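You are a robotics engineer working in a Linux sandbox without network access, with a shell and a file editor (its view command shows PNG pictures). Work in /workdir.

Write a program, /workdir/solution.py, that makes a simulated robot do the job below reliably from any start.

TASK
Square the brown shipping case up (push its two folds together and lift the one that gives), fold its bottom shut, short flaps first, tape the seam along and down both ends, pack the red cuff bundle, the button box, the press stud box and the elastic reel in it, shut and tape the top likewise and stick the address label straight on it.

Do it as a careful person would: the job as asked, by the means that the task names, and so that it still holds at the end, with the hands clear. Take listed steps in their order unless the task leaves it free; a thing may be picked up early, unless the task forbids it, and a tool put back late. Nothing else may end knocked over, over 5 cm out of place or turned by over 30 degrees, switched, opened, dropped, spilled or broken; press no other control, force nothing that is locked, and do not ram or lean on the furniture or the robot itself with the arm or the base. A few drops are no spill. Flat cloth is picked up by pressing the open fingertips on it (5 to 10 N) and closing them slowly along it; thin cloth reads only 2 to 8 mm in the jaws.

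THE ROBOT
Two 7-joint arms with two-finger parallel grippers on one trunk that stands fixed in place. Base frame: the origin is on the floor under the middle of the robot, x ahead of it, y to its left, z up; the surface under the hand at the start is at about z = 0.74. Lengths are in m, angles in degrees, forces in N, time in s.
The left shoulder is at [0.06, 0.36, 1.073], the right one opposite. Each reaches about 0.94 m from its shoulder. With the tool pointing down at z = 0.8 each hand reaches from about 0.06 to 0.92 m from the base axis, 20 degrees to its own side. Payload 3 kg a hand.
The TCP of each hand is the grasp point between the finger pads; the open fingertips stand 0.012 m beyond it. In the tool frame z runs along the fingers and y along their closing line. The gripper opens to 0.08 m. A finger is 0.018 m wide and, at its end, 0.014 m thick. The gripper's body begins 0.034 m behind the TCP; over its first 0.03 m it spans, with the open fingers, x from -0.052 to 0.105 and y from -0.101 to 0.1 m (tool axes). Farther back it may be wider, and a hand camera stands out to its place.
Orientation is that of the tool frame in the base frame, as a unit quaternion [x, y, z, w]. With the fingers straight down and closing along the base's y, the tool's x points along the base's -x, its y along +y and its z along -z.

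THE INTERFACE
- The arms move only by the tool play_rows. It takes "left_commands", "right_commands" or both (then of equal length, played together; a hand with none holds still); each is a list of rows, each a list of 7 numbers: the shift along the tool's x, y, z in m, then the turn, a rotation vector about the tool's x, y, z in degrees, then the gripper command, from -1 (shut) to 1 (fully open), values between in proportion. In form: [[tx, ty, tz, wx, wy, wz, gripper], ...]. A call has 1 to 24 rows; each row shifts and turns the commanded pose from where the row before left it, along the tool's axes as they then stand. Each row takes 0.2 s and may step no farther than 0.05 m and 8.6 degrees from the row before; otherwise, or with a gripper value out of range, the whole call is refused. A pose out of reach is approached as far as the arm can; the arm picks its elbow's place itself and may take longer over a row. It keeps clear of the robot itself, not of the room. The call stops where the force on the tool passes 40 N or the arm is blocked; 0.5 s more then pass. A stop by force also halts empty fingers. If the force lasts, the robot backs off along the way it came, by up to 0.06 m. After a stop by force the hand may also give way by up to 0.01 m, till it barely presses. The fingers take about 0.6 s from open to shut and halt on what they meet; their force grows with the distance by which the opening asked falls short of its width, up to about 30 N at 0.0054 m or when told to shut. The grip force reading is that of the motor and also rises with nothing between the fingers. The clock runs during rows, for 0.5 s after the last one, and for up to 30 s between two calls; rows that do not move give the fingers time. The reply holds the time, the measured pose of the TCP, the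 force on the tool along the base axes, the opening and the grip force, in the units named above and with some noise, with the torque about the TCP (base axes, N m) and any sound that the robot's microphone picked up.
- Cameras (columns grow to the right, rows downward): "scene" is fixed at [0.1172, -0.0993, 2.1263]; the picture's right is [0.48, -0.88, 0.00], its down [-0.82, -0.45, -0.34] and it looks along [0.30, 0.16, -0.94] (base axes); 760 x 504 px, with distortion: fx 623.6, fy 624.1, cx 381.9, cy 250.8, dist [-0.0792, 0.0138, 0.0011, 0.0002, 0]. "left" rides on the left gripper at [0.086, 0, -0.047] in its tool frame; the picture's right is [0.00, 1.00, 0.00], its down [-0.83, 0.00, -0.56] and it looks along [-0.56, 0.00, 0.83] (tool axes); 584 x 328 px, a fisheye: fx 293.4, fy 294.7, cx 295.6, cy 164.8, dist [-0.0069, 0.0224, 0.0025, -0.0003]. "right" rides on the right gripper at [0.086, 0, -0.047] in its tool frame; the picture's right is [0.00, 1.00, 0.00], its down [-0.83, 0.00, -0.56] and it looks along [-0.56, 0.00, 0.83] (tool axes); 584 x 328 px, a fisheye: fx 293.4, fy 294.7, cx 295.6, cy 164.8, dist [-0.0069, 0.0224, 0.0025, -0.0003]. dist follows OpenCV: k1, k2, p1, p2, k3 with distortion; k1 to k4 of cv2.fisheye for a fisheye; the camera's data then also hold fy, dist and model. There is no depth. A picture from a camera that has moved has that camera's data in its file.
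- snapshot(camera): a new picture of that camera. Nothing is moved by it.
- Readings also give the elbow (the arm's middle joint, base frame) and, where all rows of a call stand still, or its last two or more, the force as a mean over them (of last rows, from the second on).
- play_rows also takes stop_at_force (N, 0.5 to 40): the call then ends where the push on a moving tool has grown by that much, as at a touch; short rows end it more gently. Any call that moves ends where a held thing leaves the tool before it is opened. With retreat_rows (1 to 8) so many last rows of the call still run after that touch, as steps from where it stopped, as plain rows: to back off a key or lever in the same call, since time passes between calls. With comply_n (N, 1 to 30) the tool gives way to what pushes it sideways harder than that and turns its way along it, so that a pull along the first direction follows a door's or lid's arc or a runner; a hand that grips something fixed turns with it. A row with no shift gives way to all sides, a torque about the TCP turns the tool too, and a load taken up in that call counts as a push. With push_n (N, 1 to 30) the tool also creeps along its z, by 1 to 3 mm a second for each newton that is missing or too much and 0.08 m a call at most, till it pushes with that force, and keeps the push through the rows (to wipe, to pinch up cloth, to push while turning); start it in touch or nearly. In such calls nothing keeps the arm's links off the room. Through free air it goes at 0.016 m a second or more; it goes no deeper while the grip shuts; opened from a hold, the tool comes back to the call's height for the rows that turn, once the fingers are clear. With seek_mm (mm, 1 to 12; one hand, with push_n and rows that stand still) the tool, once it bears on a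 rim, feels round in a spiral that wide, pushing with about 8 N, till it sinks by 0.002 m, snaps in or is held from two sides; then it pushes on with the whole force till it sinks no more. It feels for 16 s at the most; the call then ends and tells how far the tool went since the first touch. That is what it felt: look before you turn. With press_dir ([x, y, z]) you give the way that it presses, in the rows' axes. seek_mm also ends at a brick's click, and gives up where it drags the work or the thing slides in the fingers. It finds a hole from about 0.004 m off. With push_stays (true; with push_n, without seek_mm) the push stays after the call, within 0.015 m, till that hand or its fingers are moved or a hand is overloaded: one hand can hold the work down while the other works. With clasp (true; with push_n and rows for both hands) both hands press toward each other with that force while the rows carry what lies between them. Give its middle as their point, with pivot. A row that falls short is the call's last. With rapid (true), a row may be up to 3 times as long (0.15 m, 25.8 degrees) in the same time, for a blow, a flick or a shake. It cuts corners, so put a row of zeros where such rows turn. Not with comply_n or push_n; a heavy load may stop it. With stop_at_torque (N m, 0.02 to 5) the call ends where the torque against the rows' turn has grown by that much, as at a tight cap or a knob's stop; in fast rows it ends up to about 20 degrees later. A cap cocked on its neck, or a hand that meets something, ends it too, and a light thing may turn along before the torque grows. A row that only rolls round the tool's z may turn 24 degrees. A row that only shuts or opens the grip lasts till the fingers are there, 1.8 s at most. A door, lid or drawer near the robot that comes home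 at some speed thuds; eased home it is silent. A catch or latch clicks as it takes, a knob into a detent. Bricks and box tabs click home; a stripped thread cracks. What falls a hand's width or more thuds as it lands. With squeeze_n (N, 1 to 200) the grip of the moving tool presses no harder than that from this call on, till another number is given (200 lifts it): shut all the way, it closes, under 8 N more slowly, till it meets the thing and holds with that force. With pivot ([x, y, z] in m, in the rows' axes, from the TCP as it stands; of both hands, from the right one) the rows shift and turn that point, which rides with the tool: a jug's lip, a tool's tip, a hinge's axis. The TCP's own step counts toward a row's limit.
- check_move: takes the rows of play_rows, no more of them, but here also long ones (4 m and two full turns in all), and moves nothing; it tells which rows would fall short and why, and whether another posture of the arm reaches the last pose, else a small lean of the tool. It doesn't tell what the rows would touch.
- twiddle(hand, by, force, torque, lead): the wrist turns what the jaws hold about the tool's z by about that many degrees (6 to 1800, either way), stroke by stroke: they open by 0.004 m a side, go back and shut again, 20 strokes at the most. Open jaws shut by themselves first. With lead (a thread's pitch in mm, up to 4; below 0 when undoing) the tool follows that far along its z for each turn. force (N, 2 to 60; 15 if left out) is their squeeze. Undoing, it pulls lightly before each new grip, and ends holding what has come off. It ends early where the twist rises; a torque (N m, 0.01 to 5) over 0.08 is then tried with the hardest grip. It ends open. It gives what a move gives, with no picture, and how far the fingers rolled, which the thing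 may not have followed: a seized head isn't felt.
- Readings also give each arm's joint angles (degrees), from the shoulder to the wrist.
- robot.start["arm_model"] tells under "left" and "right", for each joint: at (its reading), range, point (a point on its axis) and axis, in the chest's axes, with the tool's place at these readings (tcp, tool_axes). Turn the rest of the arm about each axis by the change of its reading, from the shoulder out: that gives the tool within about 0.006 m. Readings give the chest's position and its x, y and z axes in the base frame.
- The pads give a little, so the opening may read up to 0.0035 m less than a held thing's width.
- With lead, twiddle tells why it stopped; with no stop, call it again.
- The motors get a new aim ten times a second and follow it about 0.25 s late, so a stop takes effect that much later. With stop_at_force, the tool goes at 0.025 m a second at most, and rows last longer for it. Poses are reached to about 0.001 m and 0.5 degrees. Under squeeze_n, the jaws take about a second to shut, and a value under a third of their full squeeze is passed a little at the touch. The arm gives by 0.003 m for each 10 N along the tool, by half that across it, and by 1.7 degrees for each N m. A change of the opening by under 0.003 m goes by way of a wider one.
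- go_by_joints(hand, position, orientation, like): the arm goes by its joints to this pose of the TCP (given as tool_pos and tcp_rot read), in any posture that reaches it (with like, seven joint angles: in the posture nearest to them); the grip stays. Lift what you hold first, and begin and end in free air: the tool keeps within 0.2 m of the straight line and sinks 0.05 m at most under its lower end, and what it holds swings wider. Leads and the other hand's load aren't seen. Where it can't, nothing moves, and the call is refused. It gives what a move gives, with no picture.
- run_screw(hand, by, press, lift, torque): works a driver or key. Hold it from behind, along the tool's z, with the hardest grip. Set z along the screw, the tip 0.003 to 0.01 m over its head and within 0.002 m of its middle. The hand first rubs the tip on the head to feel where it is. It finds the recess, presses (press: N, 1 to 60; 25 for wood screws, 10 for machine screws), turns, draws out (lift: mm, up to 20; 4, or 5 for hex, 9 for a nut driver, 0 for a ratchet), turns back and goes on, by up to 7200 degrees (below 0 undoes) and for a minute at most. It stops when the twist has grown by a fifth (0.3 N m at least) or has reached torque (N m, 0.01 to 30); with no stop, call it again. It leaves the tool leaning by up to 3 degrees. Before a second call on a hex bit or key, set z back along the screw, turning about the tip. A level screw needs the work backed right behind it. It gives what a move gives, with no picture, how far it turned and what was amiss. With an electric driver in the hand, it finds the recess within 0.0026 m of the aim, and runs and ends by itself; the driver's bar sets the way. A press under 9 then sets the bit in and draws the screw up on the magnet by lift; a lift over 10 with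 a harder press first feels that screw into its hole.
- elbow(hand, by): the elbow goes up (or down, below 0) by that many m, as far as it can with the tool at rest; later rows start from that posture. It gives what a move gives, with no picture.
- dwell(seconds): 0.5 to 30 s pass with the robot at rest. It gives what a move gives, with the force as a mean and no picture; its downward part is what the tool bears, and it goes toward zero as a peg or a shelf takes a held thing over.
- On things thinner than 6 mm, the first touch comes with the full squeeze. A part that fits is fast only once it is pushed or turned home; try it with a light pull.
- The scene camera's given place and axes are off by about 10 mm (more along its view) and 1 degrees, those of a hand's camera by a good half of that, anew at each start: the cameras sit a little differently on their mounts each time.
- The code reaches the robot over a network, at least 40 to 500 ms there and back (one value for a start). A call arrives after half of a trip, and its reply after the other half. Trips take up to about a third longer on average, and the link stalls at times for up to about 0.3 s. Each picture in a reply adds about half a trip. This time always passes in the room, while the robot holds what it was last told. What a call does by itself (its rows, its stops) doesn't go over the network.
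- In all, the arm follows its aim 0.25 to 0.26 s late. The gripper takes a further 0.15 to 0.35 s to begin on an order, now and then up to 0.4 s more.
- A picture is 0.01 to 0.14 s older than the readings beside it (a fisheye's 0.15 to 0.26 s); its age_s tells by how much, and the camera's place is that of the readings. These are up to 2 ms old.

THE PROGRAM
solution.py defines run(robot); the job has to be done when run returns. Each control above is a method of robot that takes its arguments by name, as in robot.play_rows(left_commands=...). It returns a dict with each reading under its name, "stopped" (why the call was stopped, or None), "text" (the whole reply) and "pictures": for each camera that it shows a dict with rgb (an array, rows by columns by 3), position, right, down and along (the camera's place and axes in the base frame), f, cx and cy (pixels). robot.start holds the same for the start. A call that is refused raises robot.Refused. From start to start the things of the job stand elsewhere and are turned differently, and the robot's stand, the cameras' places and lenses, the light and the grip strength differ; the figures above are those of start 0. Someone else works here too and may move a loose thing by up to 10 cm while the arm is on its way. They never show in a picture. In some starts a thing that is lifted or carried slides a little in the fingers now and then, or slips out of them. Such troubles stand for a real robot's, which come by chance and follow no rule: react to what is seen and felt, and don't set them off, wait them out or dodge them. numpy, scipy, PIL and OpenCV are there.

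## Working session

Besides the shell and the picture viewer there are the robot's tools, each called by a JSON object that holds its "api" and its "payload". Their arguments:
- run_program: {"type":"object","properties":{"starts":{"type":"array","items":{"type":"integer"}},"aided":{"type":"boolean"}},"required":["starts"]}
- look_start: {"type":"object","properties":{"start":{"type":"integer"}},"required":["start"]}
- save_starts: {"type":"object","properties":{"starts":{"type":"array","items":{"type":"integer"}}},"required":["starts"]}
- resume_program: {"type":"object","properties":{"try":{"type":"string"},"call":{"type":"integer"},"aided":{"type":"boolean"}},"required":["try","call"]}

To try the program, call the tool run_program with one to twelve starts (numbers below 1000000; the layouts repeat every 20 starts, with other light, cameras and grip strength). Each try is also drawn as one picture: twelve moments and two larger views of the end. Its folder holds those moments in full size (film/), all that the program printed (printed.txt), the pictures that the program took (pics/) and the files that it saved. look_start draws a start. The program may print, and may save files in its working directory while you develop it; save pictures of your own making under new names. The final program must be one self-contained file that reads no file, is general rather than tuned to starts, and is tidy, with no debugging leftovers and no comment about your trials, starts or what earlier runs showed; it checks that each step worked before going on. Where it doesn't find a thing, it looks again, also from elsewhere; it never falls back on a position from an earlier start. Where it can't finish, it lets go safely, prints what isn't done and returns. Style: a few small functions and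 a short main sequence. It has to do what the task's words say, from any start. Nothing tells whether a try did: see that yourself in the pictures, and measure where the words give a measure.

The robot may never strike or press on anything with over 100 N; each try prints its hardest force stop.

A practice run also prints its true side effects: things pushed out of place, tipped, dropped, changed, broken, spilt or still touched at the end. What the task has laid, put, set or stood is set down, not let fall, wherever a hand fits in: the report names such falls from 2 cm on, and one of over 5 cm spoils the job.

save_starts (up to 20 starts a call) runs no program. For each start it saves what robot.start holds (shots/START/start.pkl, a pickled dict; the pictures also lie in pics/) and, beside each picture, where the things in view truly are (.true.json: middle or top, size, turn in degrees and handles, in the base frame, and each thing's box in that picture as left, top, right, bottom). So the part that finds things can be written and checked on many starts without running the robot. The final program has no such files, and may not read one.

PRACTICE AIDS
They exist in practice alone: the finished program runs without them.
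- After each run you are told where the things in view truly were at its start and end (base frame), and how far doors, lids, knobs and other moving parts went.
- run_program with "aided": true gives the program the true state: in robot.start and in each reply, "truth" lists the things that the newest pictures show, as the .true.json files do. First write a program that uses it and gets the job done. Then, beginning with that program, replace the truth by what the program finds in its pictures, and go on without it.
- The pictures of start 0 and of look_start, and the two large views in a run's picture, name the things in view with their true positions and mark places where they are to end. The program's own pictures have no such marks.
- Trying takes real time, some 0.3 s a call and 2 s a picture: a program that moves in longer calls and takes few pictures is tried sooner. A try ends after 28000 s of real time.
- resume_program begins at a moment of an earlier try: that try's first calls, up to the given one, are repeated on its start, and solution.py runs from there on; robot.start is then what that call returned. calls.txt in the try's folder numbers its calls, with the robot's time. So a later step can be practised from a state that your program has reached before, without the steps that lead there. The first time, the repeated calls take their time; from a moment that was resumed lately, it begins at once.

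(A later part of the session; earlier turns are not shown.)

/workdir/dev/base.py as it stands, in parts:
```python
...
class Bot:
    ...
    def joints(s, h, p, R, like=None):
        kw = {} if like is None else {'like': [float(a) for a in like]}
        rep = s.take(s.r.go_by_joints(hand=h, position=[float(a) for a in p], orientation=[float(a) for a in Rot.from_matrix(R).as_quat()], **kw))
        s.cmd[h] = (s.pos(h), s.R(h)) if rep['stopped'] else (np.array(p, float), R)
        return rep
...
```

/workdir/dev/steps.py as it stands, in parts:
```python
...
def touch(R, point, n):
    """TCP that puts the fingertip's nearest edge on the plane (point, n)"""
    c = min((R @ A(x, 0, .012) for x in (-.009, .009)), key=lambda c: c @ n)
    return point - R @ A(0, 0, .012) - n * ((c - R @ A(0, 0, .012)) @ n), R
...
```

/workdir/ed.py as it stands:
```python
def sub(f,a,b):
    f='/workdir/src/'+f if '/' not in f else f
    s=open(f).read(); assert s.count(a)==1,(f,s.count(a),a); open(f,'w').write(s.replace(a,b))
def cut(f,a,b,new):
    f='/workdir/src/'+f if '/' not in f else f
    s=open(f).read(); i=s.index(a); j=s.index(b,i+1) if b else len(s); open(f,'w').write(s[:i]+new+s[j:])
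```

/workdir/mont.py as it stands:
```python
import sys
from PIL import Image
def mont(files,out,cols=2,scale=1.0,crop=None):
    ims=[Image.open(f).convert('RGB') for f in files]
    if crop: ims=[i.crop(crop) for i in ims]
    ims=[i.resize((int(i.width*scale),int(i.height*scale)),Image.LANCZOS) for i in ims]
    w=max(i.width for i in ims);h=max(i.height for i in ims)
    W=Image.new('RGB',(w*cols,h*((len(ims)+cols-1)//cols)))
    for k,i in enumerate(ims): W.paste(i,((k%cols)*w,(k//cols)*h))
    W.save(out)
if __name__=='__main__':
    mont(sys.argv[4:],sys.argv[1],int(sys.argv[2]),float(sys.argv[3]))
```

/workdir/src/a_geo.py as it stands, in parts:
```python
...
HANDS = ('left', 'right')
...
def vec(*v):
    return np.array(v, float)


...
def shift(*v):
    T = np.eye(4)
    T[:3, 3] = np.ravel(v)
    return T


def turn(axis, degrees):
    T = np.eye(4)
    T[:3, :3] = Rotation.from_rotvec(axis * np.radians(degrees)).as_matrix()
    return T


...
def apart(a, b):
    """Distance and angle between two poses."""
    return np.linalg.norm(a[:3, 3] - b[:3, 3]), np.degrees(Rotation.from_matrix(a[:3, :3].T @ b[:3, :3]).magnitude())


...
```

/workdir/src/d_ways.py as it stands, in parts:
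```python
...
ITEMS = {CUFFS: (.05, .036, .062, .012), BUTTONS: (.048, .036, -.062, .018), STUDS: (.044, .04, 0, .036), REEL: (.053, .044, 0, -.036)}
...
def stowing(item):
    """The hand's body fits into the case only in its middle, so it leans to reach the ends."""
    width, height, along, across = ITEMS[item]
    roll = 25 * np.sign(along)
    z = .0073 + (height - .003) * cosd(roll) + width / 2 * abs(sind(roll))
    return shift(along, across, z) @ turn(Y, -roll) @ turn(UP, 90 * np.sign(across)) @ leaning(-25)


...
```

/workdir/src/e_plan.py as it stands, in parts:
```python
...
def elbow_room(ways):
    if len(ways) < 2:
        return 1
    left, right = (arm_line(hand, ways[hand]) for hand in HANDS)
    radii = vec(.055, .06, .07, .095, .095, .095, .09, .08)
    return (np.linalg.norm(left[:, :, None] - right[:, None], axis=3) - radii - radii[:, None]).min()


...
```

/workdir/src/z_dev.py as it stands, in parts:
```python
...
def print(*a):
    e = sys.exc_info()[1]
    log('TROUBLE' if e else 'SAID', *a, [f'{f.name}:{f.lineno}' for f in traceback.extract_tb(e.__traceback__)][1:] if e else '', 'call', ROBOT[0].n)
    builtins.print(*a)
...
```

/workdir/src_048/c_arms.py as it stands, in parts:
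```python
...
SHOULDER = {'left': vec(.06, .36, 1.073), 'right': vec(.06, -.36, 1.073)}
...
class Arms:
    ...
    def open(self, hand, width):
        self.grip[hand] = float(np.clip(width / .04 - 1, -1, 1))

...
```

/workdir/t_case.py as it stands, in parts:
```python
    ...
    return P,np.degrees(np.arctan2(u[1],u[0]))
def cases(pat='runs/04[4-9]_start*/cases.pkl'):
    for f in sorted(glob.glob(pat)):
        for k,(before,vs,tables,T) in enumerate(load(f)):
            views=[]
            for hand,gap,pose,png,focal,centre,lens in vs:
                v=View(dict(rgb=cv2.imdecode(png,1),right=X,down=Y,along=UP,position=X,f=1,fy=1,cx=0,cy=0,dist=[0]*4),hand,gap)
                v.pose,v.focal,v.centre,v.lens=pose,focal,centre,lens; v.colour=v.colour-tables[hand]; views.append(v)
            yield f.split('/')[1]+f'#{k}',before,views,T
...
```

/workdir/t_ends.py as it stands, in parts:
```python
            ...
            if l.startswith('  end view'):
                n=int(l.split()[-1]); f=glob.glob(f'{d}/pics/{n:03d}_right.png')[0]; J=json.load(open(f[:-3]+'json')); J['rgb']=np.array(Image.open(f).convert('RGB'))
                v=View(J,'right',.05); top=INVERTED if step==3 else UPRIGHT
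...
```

View /tmp/m.png

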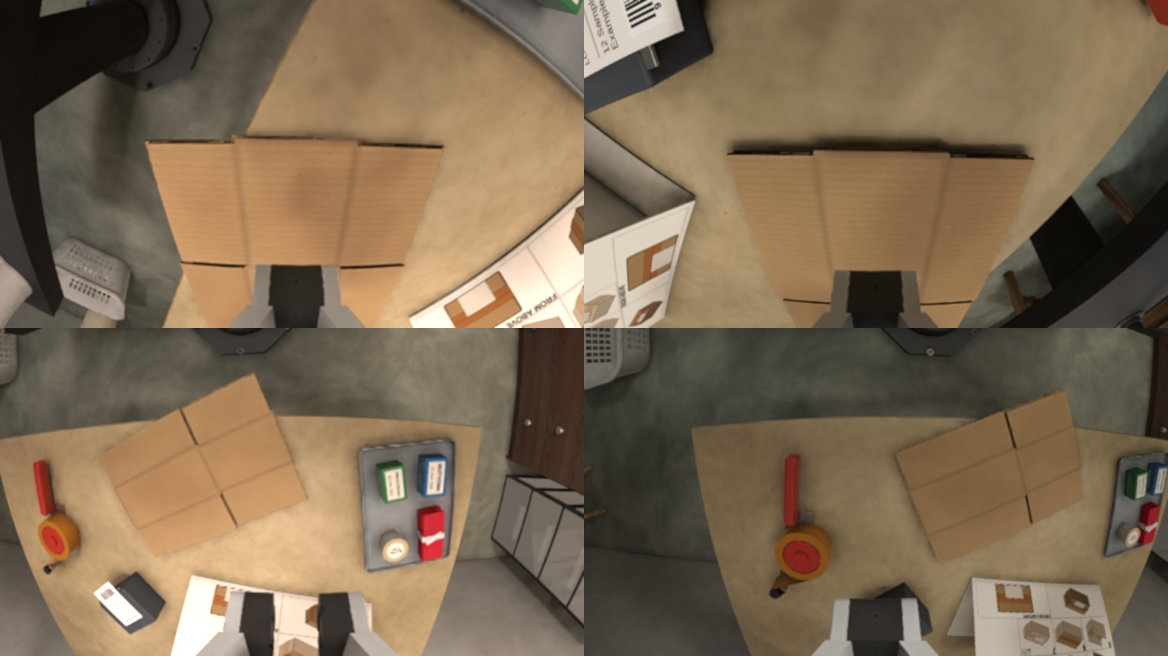

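```bash
cd /workdir && grep "end view" runs/050_start62/log.txt; ls runs/050_start62/pics | grep png | tr '\n' ' '; grep -c snap runs/050_start62/trace.txt; ls runs/050_start62
```

```text
  end view 254
  no end view a pose was out of reach
  end view 506
  no end view a pose was out of reach
000_left.png 000_right.png 000_scene.png 007_left.png 008_right.png 012_left.png 013_right.png 017_left.png 018_right.png 025_right.png 032_right.png 040_left.png 041_right.png 065_left.png 066_right.png 070_left.png 071_right.png 075_left.png 076_right.png 082_right.png 090_right.png 097_left.png 098_right.png 114_left.png 115_right.png 147_left.png 148_right.png 163_left.png 164_right.png 175_left.png 176_right.png 189_left.png 190_right.png 204_left.png 205_right.png 217_left.png 218_right.png 224_right.png 227_right.png 296_right.png 304_left.png 305_right.png 317_left.png 318_right.png 333_left.png 334_right.png 348_left.png 349_right.png 360_left.png 361_right.png 371_left.png 372_right.png 378_left.png 394_left.png 411_left.png 428_left.png 445_left.png 446_right.png 458_left.png 459_right.png 472_left.png 473_right.png 484_left.png 485_right.png 490_right.png 493_right.png 561_right.png 569_left.png 570_right.png 581_left.png 582_right.png 587_right.png 590_right.png 600_left.png 601_right.png 607_left.png 608_right.png 613_right.png 616_right.png 626_left.png 627_right.png 633_left.png 634_right.png 639_right.png 642_right.png 650_scene.png 89
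calls.txt
cases.pkl
film
film.png
joints.pkl
log.txt
pics
printed.txt
solution.py
states.pkl
trace.txt
```

```bash
cd /workdir && cat > pic.py <<'E'
import glob,json,numpy as np
from PIL import Image
def pics(d):
    """call number -> file"""
    ns=[int(l.split()[0]) for l in open(d+'/trace.txt') if l.split()[1:2]==['snap']]
    fs=sorted((f for f in glob.glob(d+'/pics/*.png') if not f.split('/')[-1].startswith('000')),key=lambda f:int(f.split('/')[-1].split('_')[0]))
    return dict(zip(ns,fs))
def load(f):
    J=json.load(open(f[:-3]+'json')); J['rgb']=np.array(Image.open(f).convert('RGB')); return J
if __name__=='__main__':
    import sys; P=pics('runs/'+sys.argv[1]); print(*[P[int(n)] for n in sys.argv[2:]])
E
python - <<'E'
from ed import *
sub('/workdir/t_ends.py',"""f=glob.glob(f'{d}/pics/{n:03d}_right.png')[0]; J=json.load(open(f[:-3]+'json')); J['rgb']=np.array(Image.open(f).convert('RGB'))""","import pic; J=pic.load(pic.pics(d)[n])")
E
python t_ends.py 050; tail -3 runs/050_start62/calls.txt | cut -c1-100
```

```text
591 1485.3 s go_by_joints
592 1486.6 s go_by_joints
593 1487.0 s snapshot
```

View /tmp/m.png

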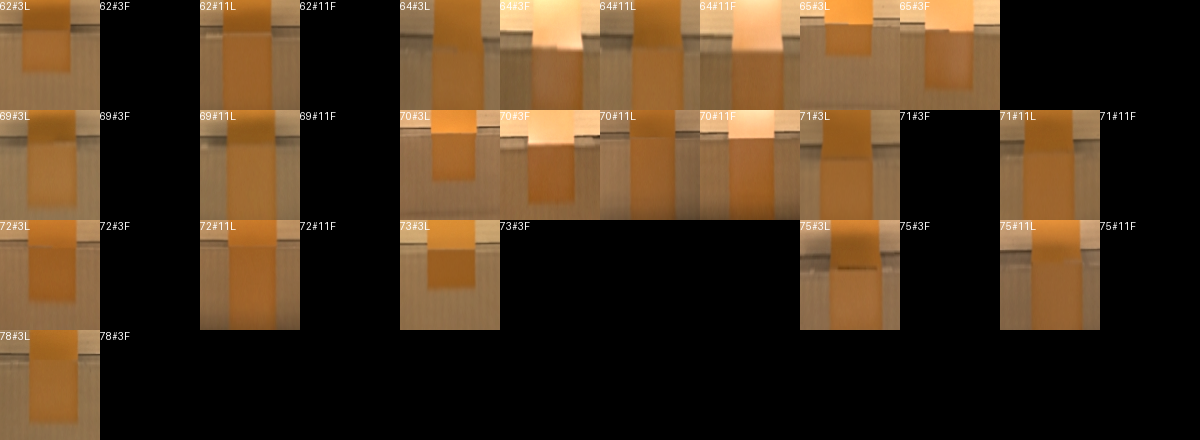

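```bash
cd /workdir && cat > show <<'E'
#!/bin/bash
# show RUN a b [width]
awk -v a=$2 -v b=$3 '($1+0>=a && $1+0<=b)' /workdir/runs/$1/trace.txt | sed -e 's/<<lambda>:[0-9]*//' -e 's/stopped in row \([0-9]*\) ([a-z]* hand): the force on the tool changed.*/touch@\1/' -e 's/<[a-z_]*:[0-9]* \([lr]\) \[/ \1 [/' -e 's/  */ /g' -e 's/0\././g' | cut -c1-${4:-150}
E
chmod +x show; ./show 050_start78 186 205 100; echo; grep -n "roll \[180" runs/050_start78/log.txt | tail -6;  ./show 050_start78 268 284 100
```

```text
186 464s roll:1346 r [ .37 -.02 .976] F[ . -.3 -3.2] T.30 g.022 m11
187 465s wait:489 l [ .692 -.008 .934] F[-3.9 .8 19.8] T.23 g.0796 m53 r [ .369 -.02 .976] F[ . -1.4
188 467s press:498 r [ .375 -.021 .976] F[-.1 .4 -4.2] T.32 g.022 m12
189 468s press:504 r [ .376 -.021 .976] F[-2.6 .7 -3.3] T.48 g.022 m12
190 470s press:504 r [ .377 -.021 .976] F[-3.4 -.2 -3.2] T.54 g.022 m12 heard: rip
191 472s press:504 r [ .378 -.021 .976] F[-4.3 .3 -4.1] T.59 g.022 m12 heard: rip
192 473s press:504 r [ .378 -.021 .976] F[-4.1 1.6 -3.9] T.58 g.022 m12
193 475s press:504 r [ .38 -.021 .976] F[-4.1 .6 -4.1] T.60 g.0223 m13
194 476s press:504 r [ .381 -.022 .976] F[-3. .6 -4.7] T.62 g.0227 m13
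195 478s press:504 r [ .382 -.022 .976] F[-4.3 .7 -3.5] T.69 g.0227 m13
196 480s press:504 r [ .383 -.022 .976] F[-5. 1.3 -2.4] T.63 g.0231 m13
197 482s roll:1346 r [ .383 -.022 .936] F[-2.6 -1. -3.8] T.58 g.0232 m15
198 485s roll:1346 r [ .438 -.029 1.013] F[ .2 .2 -4. ] T.28 g.0235 m21
199 487s roll:1346 r [ .458 -.032 1.028] F[-.3 -.1 -3.9] T.27 g.0235 m24
200 488s roll:1346 r [ .463 -.033 1.029] F[ .5 .3 -3.1] T.28 g.0235 m25
201 489s roll:1346 r [ .466 -.033 1.03 ] F[-3.6 1.3 -1.6] T.61 g.0235 m25
202 490s roll:1346 r [ .471 -.033 1.033] F[-6.2 .9 -.3] T.74 g.0236 m26
203 491s roll:1346 r [ .476 -.033 1.035] F[-1. .8 2.7] T.68 g.0246 m27
204 492s roll:1346 r [ .481 -.033 1.037] F[-11. 1.5 5.3] T.83 g.0254 m28
205 495s roll:1346 r [ .428 -.028 1.034] F[-.6 .7 -4.2] T.22 g.0254 m19

86:    roll [180.     78.      0.055  -0.005]  ['rip', 'rip'] call 283
87:    roll [180.     50.      0.055  -0.004]  [] call 284
88:    roll [180.     43.      0.055  -0.005]  [] call 285
89:    roll [180.     42.2     0.055  -0.008]  [] call 286
90:    roll [180.     41.4     0.055  -0.011]  ['snap'] call 287
91:    roll [180.     42.      0.05    0.025]  [] call 288
268 620s press:498 l [ .691 -.005 .934] F[.9 .2 .8] T.07 g.0795 m54
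269 622s press:504 l [ .691 -.005 .934] F[-.2 -.7 6.1] T.13 g.0795 m54
270 624s press:504 l [ .691 -.005 .934] F[-2.4 1.1 12. ] T.17 g.0795 m54
271 625s press:504 l [ .691 -.005 .933] F[-4.5 1.6 18.1] T.24 g.0795 m54
272 631s roll:1346 r [ .614 -.05 1.126] F[.8 .4 5.6] T.06 g.0219 m53 heard: snap
273 633s roll:1346 r [ .589 -.048 1.126] F[2.1 .4 4.6] T.07 g.0219 m48
274 634s roll:1346 r [ .586 -.047 1.133] F[-.4 -.5 -3.5] T.12 g.0219 m48
275 640s roll:1346 r [ .408 -.023 1.057] F[ .5 .7 -4.6] T.29 g.0219 m16
276 643s roll:1346 r [ .369 -.018 .976] F[ .3 -.4 -5.1] T.33 g.0219 m11
277 644s wait:489 l [ .691 -.006 .934] F[-2.5 1.5 18.6] T.23 g.0796 m54 r [ .368 -.018 .977] F[ .3 .
278 646s press:498 r [ .375 -.019 .977] F[-.4 -.7 -4.5] T.32 g.0219 m12
279 647s press:504 r [ .376 -.02 .977] F[ .3 -.9 -4.1] T.35 g.0219 m12
280 649s press:504 r [ .378 -.019 .976] F[-4.3 .6 -3.7] T.57 g.0221 m13 heard: rip
281 650s press:504 r [ .378 -.019 .977] F[-3.7 .4 -3.8] T.55 g.0222 m13
282 652s press:504 r [ .379 -.02 .977] F[-4.7 1.6 -3.8] T.59 g.0222 m13
283 654s roll:1346 r [ .38 -.02 .937] F[-3.4 2.1 -3.6] T.53 g.0222 m15 heard: rip, rip
284 658s roll:1346 r [ .435 -.026 1.014] F[-1.2 -.8 -4.9] T.31 g.0229 m20
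```

```bash
cd /workdir && echo 64; ./show 050_start64 226 236 130; echo 72; ./show 050_start72 217 222 130;  ./show 050_start72 236 246 130; echo 75;  ./show 050_start75 376 388 130; echo 65; ./show 050_start65 452 456 250
```

```text
64
226 501s tape:1297 r [ .467 -.471 .955] F[-.4 .7 .5] T.03 g.052 m19
227 502s confirm:918 r [ .467 -.471 .955] F[-.1 -.1 .6] T.02 g.052 m19
228 snap right ['confirm:918'] case [.618, -.137, .866] -15.0 90; fbof=9.2 lbof=89.9
229 504s tape:1297 r [ .468 -.474 .836] F[ . -.3 1. ] T.06 g.052 m18
230 505s confirm:918 r [ .469 -.473 .836] F[ .7 -.1 .2] T.04 g.052 m18
231 snap right ['confirm:918'] case [.618, -.137, .866] -15.0 90; fbof=9.2 lw=89.5 lbof=89.9
232 507s tape:1301 r [ .471 -.472 .78 ] F[ .1 .5 -.2] T.03 g.052 m21
233 508s tape:1302 r [ .471 -.471 .756] F[-.4 . 1.8] T.07 g.0515 m23
234 511s jaws:485 r [ .471 -.471 .756] F[ 1.2 .3 -.2] T.21 g.022 m23
235 513s tape:1305 r [ .47 -.472 .784] F[ .1 .9 -3.7] T.28 g.022 m21
236 515s tape:1306 r [ .47 -.471 .946] F[-1.3 .2 .7] T.05 g.0001 m19 stopped in row 7 (right hand): the held thing left the tool; 
72
217 472s hold:1356 l [.608 .166 .946] F[-.7 .1 .9] T.02 g.0798 m35 heard: rip
218 473s wait:489 l [.607 .166 .946] F[.1 .2 .1] T.04 g.0798 m35 r [.653 .114 1.123] F[-.6 -.7 4.5] T.23 g.0223 m68
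219 475s press:498 l [.606 .168 .934] F[-.1 -1. .1] T.01 g.0797 m34
220 476s press:504 l [.606 .168 .934] F[-.2 -2. 6.9] T.13 g.0797 m34
221 478s press:504 l [.606 .169 .934] F[-2.4 -.9 16.9] T.23 g.0797 m34 heard: rip
222 479s press:504 l [.606 .169 .933] F[-4.6 -.1 2.1] T.22 g.0797 m34
236 511s roll:1346 r [.358 .11 1.012] F[ .5 . -4.7] T.33 g.0222 m29
237 513s roll:1346 r [.378 .11 1.026] F[-.9 .1 -3.6] T.48 g.0222 m31
238 514s roll:1346 r [.382 .111 1.028] F[-5.7 -.3 -2.3] T.79 g.0222 m32 heard: snap
239 515s roll:1346 r [.347 .11 1.034] F[ . .3 -4. ] T.30 g.0222 m27
240 517s last_end:1393 r [.407 .111 1.206] F[-.1 .1 -4.3] T.21 g.0218 m40
241 519s rise:510 l [.606 .17 1.106] F[ 1.2 1. -.8] T.05 g.0798 m55
242 520s put_gun_back:1324 r [.406 .111 1.206] F[ .9 .6 -4.3] T.19 g.0218 m39
243 526s put_gun_back:1325 r [ .592 -.384 1.003] F[ .3 .1 -5.4] T.33 g.0218 m42
244 528s put_gun_back:1325 r [ .595 -.385 .814] F[ .9 -.9 3.5] T.15 g.0 m41 stopped in row 6 (right hand): the held thing left the
245 529s let_go:1039 r [ .587 -.384 .863] F[-.4 1.2 1. ] T.04 g.0 m38
246 531s rise:510 r [ .589 -.383 1.109] F[ .6 -.4 -.3] T.05 g.0 m50
75
376 858s by_joints:517 r [ .571 -.399 1.11 ] F[-.5 .5 1. ] T.02 g.0802 m47
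377 860s tape:1297 r [ .571 -.399 .954] F[.2 .2 .4] T.04 g.0519 m36
378 860s confirm:918 r [ .572 -.399 .954] F[-.2 -.6 -.5] T.03 g.0519 m36
379 snap right ['confirm:918'] case [.597, .181, .792] .0 90; ftf=41.5 ltf=86.3
380 862s tape:1297 r [ .573 -.401 .834] F[.9 1. .7] T.01 g.0519 m36
381 863s confirm:918 r [ .572 -.401 .834] F[.5 .3 1.2] T.02 g.0519 m36
382 snap right ['confirm:918'] case [.597, .181, .792] .0 90; ftf=41.5 baw=9.1 ltf=86.3
383 865s tape:1301 r [ .572 -.4 .78 ] F[ .2 -.4 -.4] T.04 g.0519 m38
384 866s tape:1302 r [ .573 -.4 .755] F[-.7 -.4 2.2] T.07 g.0519 m39
385 867s jaws:485 r [ .573 -.4 .756] F[ . -.1 .5] T.04 g.0275 m39 stopped in row 1 (right hand): the force on the tool passed its 
386 868s let_go:1035 r [ .573 -.4 .755] F[ 1.3 -.6 .5] T.41 g.0222 m39 touch@1
387 871s jaws:485 r [ .573 -.4 .755] F[-.5 .1 -.5] T.05 g.0372 m39
388 872s let_go:1039 r [ .568 -.403 .804] F[ .4 -.3 -.7] T.02 g.0372 m36
65
452 1077s roll:1346 r [.583 .035 1.047] F[-.3 .4 5.2] T.10 g.0218 m67 heard: rip, rip
453 1078s seam:1375 l [ .483 -.028 .882] F[-.5 .6 -.6] T.05 g.0798 m38
454 1082s seam:1376 l [.515 .062 .92 ] F[-.4 .2 -.4] T.04 g.0798 m0
455 1083s hold:1356 l [.515 .061 .92 ] F[ .9 .8 -.7] T.02 g.0798 m0 left hand out of reach, approached as far as the arm can: row 1 (row 1: joint 3, 6 at its end (1 is at the shoulder); short by .045 m and 1.0 degrees
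456 1084s rise:510 l [.513 .061 .986] F[-.1 -1.2 .4] T.05 g.0798 m0 left hand out of reach, approached as far as the arm can: row 2 (row 2: joint 3, 6 at its end (1 is at the shoulder); short by .009 m and .0 degrees
```

```bash
cd /workdir && cat > jo <<'E'
#!/usr/bin/env python3
import pickle,sys,numpy as np
f=open(f'/workdir/runs/{sys.argv[1]}/joints.pkl','rb'); h=sys.argv[2]; a,b=map(int,sys.argv[3:5]); last=None
while True:
    try: n,name,kw,r=pickle.load(f)
    except EOFError: break
    q=np.round(r[h+'_joint angles']).astype(int)
    if a<=n<=b and (last is None or abs(q-last).max()>2): print(n,name[:5],q,np.round(r[h+'_tool_pos'],2),np.round(r[h+'_elbow'],2),np.round(kw['like']).astype(int) if 'like' in kw and kw['hand']==h else ''); last=q
E
chmod +x jo; ./jo 050_start65 left 430 457; echo; ./jo 050_start65 left 140 180; grep -A3 "^#11" runs/050_start65/log.txt
```

```text
430 play_ [ -2 -20  -5 130  -2  70  -6] [0.5  0.42 1.14] [0.02 0.37 1.4 ] 
436 go_by [-40  -9  86 117 -18  57  82] [ 0.48 -0.03  1.11] [0.08 0.27 1.39] [-39  -8  86 117 -19  58  82]
437 play_ [-74 -28 120 128   0  31  77] [ 0.48 -0.03  0.92] [0.08 0.16 1.33] 
439 play_ [-81 -35 129 127   4  25  77] [ 0.48 -0.03  0.86] [0.09 0.13 1.3 ] 
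453 play_ [-78 -32 126 128   3  27  77] [ 0.48 -0.03  0.88] [0.08 0.14 1.31] 
454 play_ [-150  -21  164  130  -88  -33   49] [0.51 0.06 0.92] [0.24 0.29 1.34] 
456 play_ [-148  -14  163  123 -110  -33   75] [0.51 0.06 0.99] [0.2  0.3  1.36] 

140 go_by [ -4 -21  -4 130  -1  70  -7] [0.5  0.42 1.14] [0.02 0.36 1.4 ] 
154 go_by [ -6  -3  55 117 -25  62  90] [ 0.47 -0.02  1.11] [0.1  0.3  1.39] [-12  -4  60 118 -25  61  90]
155 play_ [ -7  11  56 124 -43  53 106] [ 0.48 -0.02  0.99] [0.17 0.3  1.38] 
157 play_ [ -2  19  51 125 -54  51 115] [ 0.48 -0.02  0.94] [0.22 0.3  1.36] 
172 play_ [ -3  16  52 125 -50  51 112] [ 0.47 -0.02  0.95] [0.2  0.3  1.36] 
173 play_ [111 -24 -84 151  -7  -1 -33] [0.5  0.08 0.99] [0.18 0.45 1.36] 
174 play_ [ 127  -25 -101  152   -6   -8  -36] [0.5  0.07 0.95] [0.22 0.43 1.35] 
176 play_ [ 132  -26 -106  151   -6  -10  -37] [0.5  0.07 0.93] [0.23 0.42 1.35] 
#11 tape the top (call 402, t 982)
  best of 492: [   0.546     0.0246 -150.    ] -19 cpu 1
  best of 27: [   0.546     0.0046 -157.5   ] -16 cpu 0
  best of 27: [   0.546     0.0046 -153.75  ] 0 cpu 1
```

```bash
cd /workdir && cat > t_reach.py <<'E'
import sys,re,glob,pickle
src=''.join(open(f).read() for f in sorted(glob.glob('/workdir/src/*.py')) if 'z_dev' not in f); exec(src); np.set_printoptions(precision=3,suppress=True,linewidth=170)
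def pose(r,h):
    T=shift(r[h+'_tool_pos']); T[:3,:3]=Rotation.from_quat(r[h+'_tcp_rot']).as_matrix(); return T
def calls(d):
    f=open(d+'/joints.pkl','rb')
    while True:
        try: yield pickle.load(f)
        except EOFError: return
if __name__=='__main__':
  for d in sorted(glob.glob(f'runs/{sys.argv[1]}_start*')):
    prev=None
    for n,name,kw,r in calls(d):
        if 'reach' in r['text'] and name=='play_rows':
            t=[l for l in r['text'].split('\n') if 'reach' in l]; h=t[0].split()[0]; T=pose(prev,h)
            for row in kw[h+'_commands']: T=T@shift(row[:3])@turn(vec(*row[3:6]),1)
            print(d[-2:],n,len(kw[h+'_commands']),np.array(apart(T,pose(r,h))),t[0][52:330])
        prev=r
E
python t_reach.py 050 | cut -c1-260 | head -14
```

```text
60 114 21 [0.023 8.319]  can: row 17 (row 17: the arm would meet the other arm; short by 0.006 m and 0.0 degrees)
60 116 2 [0.053 0.344]  can: row 1 (row 1: the arm would meet the other arm; short by 0.017 m and 0.0 degrees)
60 117 2 [0.038 0.115]  can: row 1 (row 1: the arm would meet the other arm; short by 0.012 m and 0.0 degrees)
62 257 3 [0.042 0.256] m can: row 3 (row 3: the arm is stretched; short by 0.042 m and 0.0 degrees)
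62 509 4 [0.006 0.678] m can: row 4 (row 4: the arm is stretched; short by 0.005 m and 0.0 degrees)
64 505 21 [0.033 8.844]  can: row 15 (row 15: the arm would meet the other arm; short by 0.004 m and 0.0 degrees)
65 455 1 [0.045 0.113]  can: row 1 (row 1: joint 3, 6 at its end (1 is at the shoulder); short by 0.045 m and 1.0 degrees)
65 456 5 [0.124 0.627]  can: row 2 (row 2: joint 3, 6 at its end (1 is at the shoulder); short by 0.009 m and 0.0 degrees)
65 459 3 [0.11 0.  ]  can: row 1 (row 1: joint 3, 6 at its end (1 is at the shoulder); short by 0.029 m and 0.0 degrees)
65 460 3 [0.109 0.198]  can: row 1 (row 1: joint 3, 6 at its end (1 is at the shoulder); short by 0.035 m and 0.0 degrees)
65 461 3 [0.097 0.858]  can: row 1 (row 1: joint 3, 6 at its end (1 is at the shoulder); short by 0.025 m and 0.0 degrees)
67 113 11 [0.069 0.488]  can: row 8 (row 8: the arm is stretched; short by 0.012 m and 0.0 degrees)
67 114 5 [0.046 0.244]  can: row 1 (row 1: the arm is stretched; short by 0.007 m and 0.0 degrees)
67 115 5 [0.04  0.595]  can: row 2 (row 2: the arm is stretched; short by 0.011 m and 0.0 degrees)
```

```bash
cd /workdir && cat > t_meet.py <<'E'
from t_reach import *
import collections
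def chain(h,r):
    T=pose(r,h); q=np.radians(r[h+'_joint angles']); sign=1 if h=='right' else -1
    link=T[:3,:3]@Rotation.from_euler('z',-sign*q[6]).as_matrix()
    top=T[:3,3]-.207*T[:3,2]; wrist=T[:3,3]+link@vec(.088,0,-.207)
    return np.array([T[:3,3]-.06*T[:3,2],top,wrist,r[h+'_elbow'],SHOULDER[h]])
def near(r):
    P=[np.concatenate([np.linspace(a,b,12,endpoint=False) for a,b in zip(c,c[1:])]) for c in (chain(h,r) for h in HANDS)]
    D=np.linalg.norm(P[0][:,None]-P[1][None],axis=2); i,j=np.unravel_index(D.argmin(),D.shape)
    sub=lambda a,b:D[a,b].min()
    H,W,F=slice(0,13),slice(13,25),slice(25,37)
    return D.min(),i/12,j/12,[sub(H,H),min(sub(H,W),sub(W,H)),sub(W,W),min(sub(H,F),sub(F,H)),min(sub(W,F),sub(F,W)),sub(F,F)],elbow_room({h:[pose(r,h)] for h in HANDS})
good=[]
for d in sorted(glob.glob('runs/04[4-9]_start*')+glob.glob('runs/05*_start*')):
    if not glob.glob(d+'/joints.pkl'): continue
    for n,name,kw,r in calls(d):
        x=near(r)
        if 'meet the other' in r['text']: print('MEET',d[5:],n,np.array(x[:3]),np.array(x[3]),f'{x[4]:.3f}')
        else: good.append((x[0],d[5:],n,x))
A=np.array([g[3][3] for g in good]); print('min ok HH HW WW HF WF FF',A.min(0),np.sort(A,0)[20])
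for k in range(6):
    for i in np.argsort(A[:,k])[:2]: g=good[i]; print(k,g[1],g[2],np.array(g[3][:3]),np.array(g[3][3]),f'{g[3][4]:.3f}')
print(np.sort([g[3][4] for g in good])[:20])
E
python t_meet.py
```

```text
MEET 045_start40 72 [0.168 1.    2.083] [0.214 0.174 0.181 0.168 0.175 0.279] 0.012
MEET 045_start42 73 [0.171 1.    2.083] [0.21  0.175 0.182 0.171 0.178 0.284] 0.012
MEET 045_start43 73 [0.166 1.    2.167] [0.22  0.175 0.182 0.166 0.173 0.275] 0.013
MEET 045_start47 61 [0.15  0.917 2.333] [0.264 0.199 0.206 0.15  0.157 0.258] -0.003
MEET 045_start55 72 [0.173 1.    2.083] [0.205 0.174 0.181 0.173 0.179 0.283] 0.016
MEET 046_start47 97 [0.151 0.917 2.333] [0.265 0.199 0.206 0.151 0.158 0.258] -0.003
MEET 048_start53 105 [0.176 1.917 1.   ] [0.195 0.176 0.183 0.18  0.185 0.281] 0.025
MEET 050_start60 114 [0.174 1.    1.667] [0.183 0.174 0.18  0.184 0.189 0.275] 0.038
MEET 050_start60 116 [0.174 1.    1.667] [0.183 0.174 0.18  0.185 0.189 0.277] 0.037
MEET 050_start60 117 [0.173 1.    1.667] [0.182 0.173 0.18  0.185 0.19  0.276] 0.037
MEET 050_start64 505 [0.198 1.    1.75 ] [0.207 0.198 0.205 0.203 0.209 0.305] 0.026
MEET 050_start69 114 [0.194 1.    1.75 ] [0.206 0.194 0.201 0.198 0.205 0.306] 0.020
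min ok HH HW WW HF WF FF [0.132 0.169 0.175 0.171 0.178 0.232] [0.141 0.179 0.185 0.182 0.188 0.253]
0 050_start62 135 [0.132 0.    0.   ] [0.132 0.188 0.2   0.19  0.199 0.295] 0.043
0 050_start62 136 [0.133 0.    0.   ] [0.133 0.188 0.199 0.19  0.199 0.293] 0.044
1 049_start42 114 [0.169 1.    1.583] [0.176 0.169 0.175 0.183 0.188 0.273] 0.033
1 048_start49 114 [0.169 1.    1.5  ] [0.175 0.169 0.175 0.184 0.189 0.268] 0.040
2 048_start49 114 [0.169 1.    1.5  ] [0.175 0.169 0.175 0.184 0.189 0.268] 0.040
2 049_start42 114 [0.169 1.    1.583] [0.176 0.169 0.175 0.183 0.188 0.273] 0.033
3 048_start47 101 [0.171 1.    2.083] [0.209 0.174 0.181 0.171 0.178 0.276] 0.013
3 048_start47 102 [0.172 1.    2.083] [0.21  0.175 0.182 0.172 0.178 0.276] 0.014
4 048_start47 101 [0.171 1.    2.083] [0.209 0.174 0.181 0.171 0.178 0.276] 0.013
4 048_start47 102 [0.172 1.    2.083] [0.21  0.175 0.182 0.172 0.178 0.276] 0.014
5 048_start47 62 [0.182 0.    0.   ] [0.182 0.233 0.218 0.26  0.217 0.232] 0.155
5 048_start47 63 [0.183 0.    0.   ] [0.183 0.233 0.219 0.26  0.218 0.233] 0.155
[0.009 0.009 0.01  0.011 0.011 0.011 0.012 0.012 0.012 0.012 0.013 0.013 0.013 0.014 0.017 0.017 0.017 0.017 0.018 0.018]
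```

```bash
cd /workdir && grep -hE "refit (red|button|press|elastic)" runs/050_start*/log.txt | awk '{k=$2; t=$(NF-3); for(i=1;i<=NF;i++) if($i=="tint") t=$(i+1); s[k]=s[k]" "t} END{for(k in s) print k, s[k]}'; grep -E "refit (button|elastic)" runs/050_start78/log.txt runs/050_start65/log.txt | cut -c1-100; grep -A1 "snap left \['confirm" runs/050_start78/trace.txt | grep snap | cut -c1-40; grep "snap left \['confirm" runs/050_start65/trace.txt | cut -c1-40
```

```text
press  0.11 0.08 0.05 0.04 0.04 0.03 0.12 0.04 0.10
red  0.63 0.52 0.60 0.61 0.64 0.57 0.60 0.65 0.59 0.61
elastic  0.49 0.91 1.00 0.99 0.92 0.93 0.88 0.45 0.70 0.82
button  -0.21 -0.21 -0.26 -0.22 -0.18 -0.25 -0.28 -0.24 -0.31 -0.67 -0.68 -0.68
runs/050_start78/log.txt:  refit button box tint -0.67 [0.0281 0.0014 1.375 ]
runs/050_start78/log.txt:  refit button box tint -0.68 [0.0297 0.0014 1.    ]
runs/050_start78/log.txt:  refit button box tint -0.68 [0.0284 0.0013 1.    ]
runs/050_start65/log.txt:  refit button box tint -0.26 [0.0015 0.001  0.125 ]
runs/050_start65/log.txt:  refit elastic reel tint 1.00 [ -0.001   -0.0358 -12.25  ]
runs/050_start65/log.txt:  refit elastic reel tint 0.99 [-0.0005  0.002   5.875 ]
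32 snap left ['confirm:918']   case [0.5
33 snap right ['confirm:918']   case [0.
379 snap left ['confirm:918']   case [0.
395 snap left ['confirm:918']   case [0.
422 snap left ['confirm:918']   case [0.
449 snap left ['confirm:918']   case [0.
32 snap left ['confirm:918']   case [0.4
291 snap left ['confirm:918']   case [0.
307 snap left ['confirm:918']   case [0.
323 snap left ['confirm:918']   case [0.
339 snap left ['confirm:918']   case [0.
366 snap left ['confirm:918']   case [0.
```

```bash
cd /workdir && python mont.py /tmp/m.png 2 1 $(python pic.py 050_start78 395) $(python pic.py 050_start65 339) $(python pic.py 050_start65 307) $(python pic.py 050_start65 323); grep -A3 -B1 "^#9" runs/050_start65/log.txt | cut -c1-150; grep -E "^ *(press|pack|#[6-9])" runs/050_start73/log.txt; awk '/^#6/{p=1} /^#8/{exit} p' runs/050_start73/trace.txt | grep -v "^ " | sed -e 's/<<lambda>:[0-9]*//' -e 's/0\././g'| cut -c1-140
```

```text
  refit press stud box tint 0.05 [-0.0004  0.0002 -0.125 ]
#9 pack the elastic reel (call 334, t 790)
  best of 12: 300 16 cpu 0
  refit elastic reel tint 1.00 [ -0.001   -0.0358 -12.25  ]
TROUBLE Trying to pack the elastic reel: the elastic reel is not where I saw it ['pack:1413', 'confirm:921'] call 339
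#6 pack the red cuff bundle (call 288, t 631)
#7 pack the button box (call 303, t 657)
#8 pack the press stud box (call 319, t 686)
#9 pack the elastic reel (call 335, t 712)
#6 pack the red cuff bundle (call 288, t 631)
289 633s by_joints:517<swing:531 l [.651 .314 1.109] F[ .1 -.1 -.9] T.01 g.0001 m70
290 635s pack:1412 l [.705 .308 .857] F[-.5 -.7 -.1] T.07 g.0663 m51
291 636s confirm:918<pack:1413 l [.704 .308 .856] F[ .1  .  -.2] T.04 g.0663 m51
292 snap left ['confirm:918']   case [.558, -.001, .792] 46.0 90; rtf=-62 rw=89.8 rbof=89.7 ftf=-69.3 fbof=90 ltf=-62.4 babof=90
293 637s pack:1415 l [.703 .309 .812] F[-.9 -.1  .4] T.01 g.0663 m48
294 639s pack:1417 l [.702 .31  .777] F[-.4  .2  .3] T.03 g.0663 m44
295 642s jaws:485<pack:1418 l [.702 .31  .777] F[ .1 -.9  .5] T.06 g.0498 m44
296 644s pack:1419 l [.702 .309 .977] F[-.3  .1 -.5] T.01 g.0498 m59
297 645s rise:510<swing:528 l [.65  .312 1.112] F[ .5 -.2 -.7] T.02 g.0498 m70
298 647s by_joints:517<swing:531 l [.548 .012 1.11 ] F[-.4 -.1 -.4] T.01 g.0498 m72
299 650s pack:1425 l [ .607 -.044  .888] F[-.1 -.8 -.7] T.05 g.0498 m46
300 651s pack:1426 l [ .606 -.044  .818] F[ .2 -1.3 -.2] T.05 g.0498 m40
301 652s pack:1428 l [ .607 -.044  .816] F[ .5 -.3 -.6] T.02 g.0498 m39 stopped in row 2 (left hand): the force on the tool changed by as mu
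302 655s jaws:485<pack:1429 l [ .607 -.044  .816] F[-.3  .2  .3] T.04 g.0568 m39
303 657s pack:1430 l [ .607 -.041  .985] F[-.4 -.2 -.6] T.01 g.0568 m51
#7 pack the button box (call 303, t 657)
304 659s rise:510<swing:528 l [.548 .014 1.11 ] F[ .  . -1.] T.02 g.0637 m73
305 661s by_joints:517<swing:531 l [.577 .326 1.11 ] F[.7 .1 . ] T.02 g.0637 m76
306 662s pack:1412 l [.578 .325 .858] F[-.5 -.6  1.1] T.04 g.0637 m61
307 663s confirm:918<pack:1413 l [.578 .325 .857] F[ .8 -.5 -.6] T.01 g.0637 m61
308 snap left ['confirm:918']   case [.556, -.009, .792] 43.0 90; ftf=-69 rtf=-61 rw=89.8 rbof=89.7 fbof=90 ltf=-62
309 665s pack:1415 l [.576 .323 .811] F[ .   .5 -.5] T.04 g.0637 m61
310 667s pack:1417 l [.575 .324 .777] F[-.1 -.7 -1. ] T.02 g.0637 m61
311 669s jaws:485<pack:1418 l [.575 .324 .777] F[-.2  .3 -.1] T.05 g.0476 m61
312 671s pack:1419 l [.575 .324 .978] F[-.3  .5 -1.7] T.02 g.0476 m64
313 672s rise:510<swing:528 l [.574 .323 1.11 ] F[ .7  .3 -.9] T.05 g.0476 m76
314 675s by_joints:517<swing:531 l [ .459 -.078  1.11 ] F[-.7 -.5 -.8] T.04 g.0476 m72
315 678s pack:1425 l [ .515 -.128  .887] F[ 1.3 -.2 -2. ] T.04 g.0476 m47
316 680s pack:1426 l [ .515 -.127  .818] F[ .3  .2 -.9] T.03 g.0476 m41
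317 682s pack:1428 l [ .516 -.128  .798] F[ .5  .3 -.7] T.06 g.0476 m39 stopped in row 7 (left hand): the force on the tool changed by as mu
318 684s jaws:485<pack:1429 l [ .515 -.128  .798] F[-.3  .3 -.1] T.03 g.0549 m39
319 686s pack:1430 l [ .514 -.128  .967] F[.3 .4 .2] T.02 g.0549 m52
```

View /tmp/m.png

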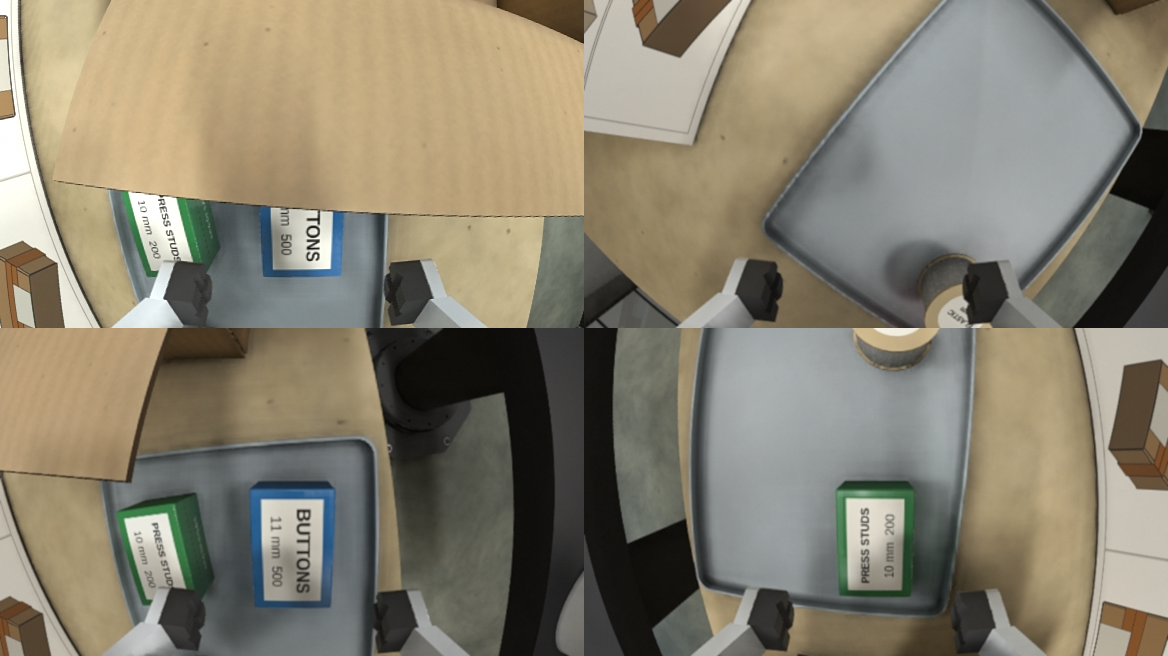

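```bash
cd /workdir && for s in 62 64 65 69 70 71 72 73 75 78; do echo "== $s $(awk '/^#6/{exit} /^  case/{l=$0} END{print l}' runs/050_start$s/log.txt | cut -c1-150)"; grep -E "pack:1428" runs/050_start$s/trace.txt | awk '{printf "%s%s ", $0 ~ /stopped/ ? "" : "NOSTOP", substr($0, index($0,"]")-5,5)}'; echo " | $(awk '/^#10/{p=1} p&&/^  case/{print; exit}' runs/050_start$s/log.txt | sed 's/.*moved/moved/' | cut -c1-30)"; done; python -c "
from t_reach import *
for i in ITEMS: print(i.name, stowing(i)[:3,3]+[0,0,.74])"
```

```text
== 62   case [ 0.495   0.0397 26.875 ] skew 90 flaps -63 -70 moved 1 err [-0.8072  0.6193] -0.1 |  ftf=-69.2 batf=-70.4 ltf=-63.9 rtf=-62.9 baw=90.2 babof=9
0.79  0.79  0.781 0.784  | moved 1 err [-1.2015  0.1157] 
== 64   case [ 0.5447 -0.0193 58.625 ] skew 91 flaps -62 -69 moved 1 err [0.6846 0.1979] -0.4 |  ltf=-62.4 rtf=-62.3 batf=-67.8 ftf=-69.6 lw=89.4 lbof=89.7 
0.793 0.792 0.781 0.785  | moved 3 err [0.7936 0.256 ] 0.
== 65   case [  0.5016  -0.0431 -14.375 ] skew 90 flaps -58 -67 moved 1 err [ 0.6331 -1.9669] 0.6 |  batf=-70.1 ftf=-69 rtf=-63.2 ltf=-62.8 baw=90.7 babof=9
0.791 0.79  0.781 0.785  | moved 0 err [ 0.2683 -1.6076] 
== 69   case [ 0.5034  0.0535 23.625 ] skew 91 flaps -59 -69 moved 3 err [-1.4315 -0.4653] 0.6 |  batf=-69.9 ftf=-69.3 rtf=-62.2 ltf=-61.9 baw=90.1 babof=90
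0.789 0.791 0.779 0.783  | moved 3 err [-1.4345 -0.456 ] 
== 70   case [  0.5011  -0.0537 -30.    ] skew 90 flaps -63 -69 moved 2 err [-1.6328  1.078 ] 0.0 |  batf=-68.7 ftf=-69.8 rtf=-62.1 ltf=-63.4 baw=90.2 babof
0.789 0.791 0.781 0.786  | moved 1 err [-1.4536  0.8928] 
== 71   case [  0.5188  -0.0412 -15.5   ] skew 91 flaps -56 -66 moved 2 err [ 0.4413 -0.6559] -0.5 |  ftf=-69.1 batf=-69.2 rtf=-62.2 ltf=-62.3 baw=90.3 fbof
0.79  0.792 0.782 0.784  | moved 1 err [ 0.3392 -0.2968] 
== 72   case [ 0.6022  0.108  43.875 ] skew 92 flaps -60 -69 moved 3 err [ 1.2164 -1.1696] -0.1 |  batf=-66.8 ftf=-73.6 rtf=-62.5 ltf=-61 rw=89 rbof=89.8 lb
0.791 0.792 0.78  0.784  | moved 1 err [ 1.8744 -1.0281] 
== 73   case [ 0.5715 -0.0959 45.75  ] skew 90 flaps -58 -69 moved 61 err [-58.6401   0.8118] -0.2 |  ftf=-69.3 ltf=-62.4 rtf=-62 batf=-69.4 lw=89.8 fbof=90
0.816 0.798 0.819 0.823  | moved 30 err [-34.3531   1.478
== 75   case [ 0.5604  0.1098 29.375 ] skew 90 flaps -59 -66 moved 4 err [-0.2319 -1.3039] -0.6 |  ftf=-70.5 batf=-67.8 ltf=-61.6 rtf=-62.4 baw=90.1 fbof=90
 0.79 0.79  0.78  0.785  | moved 1 err [-0.3686  0.493 ] 
== 78   case [  0.5216  -0.0366 -15.5   ] skew 90 flaps -58 -68 moved 2 err [1.449  0.8559] -0.5 |  batf=-67.7 ftf=-70.5 rtf=-63.1 ltf=-62.9 baw=90.3 babof=
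0.791  | 
red cuff bundle [0.062 0.012 0.788]
button box [-0.062  0.018  0.787]
press stud box [0.    0.036 0.784]
elastic reel [ 0.    -0.036  0.788]
```

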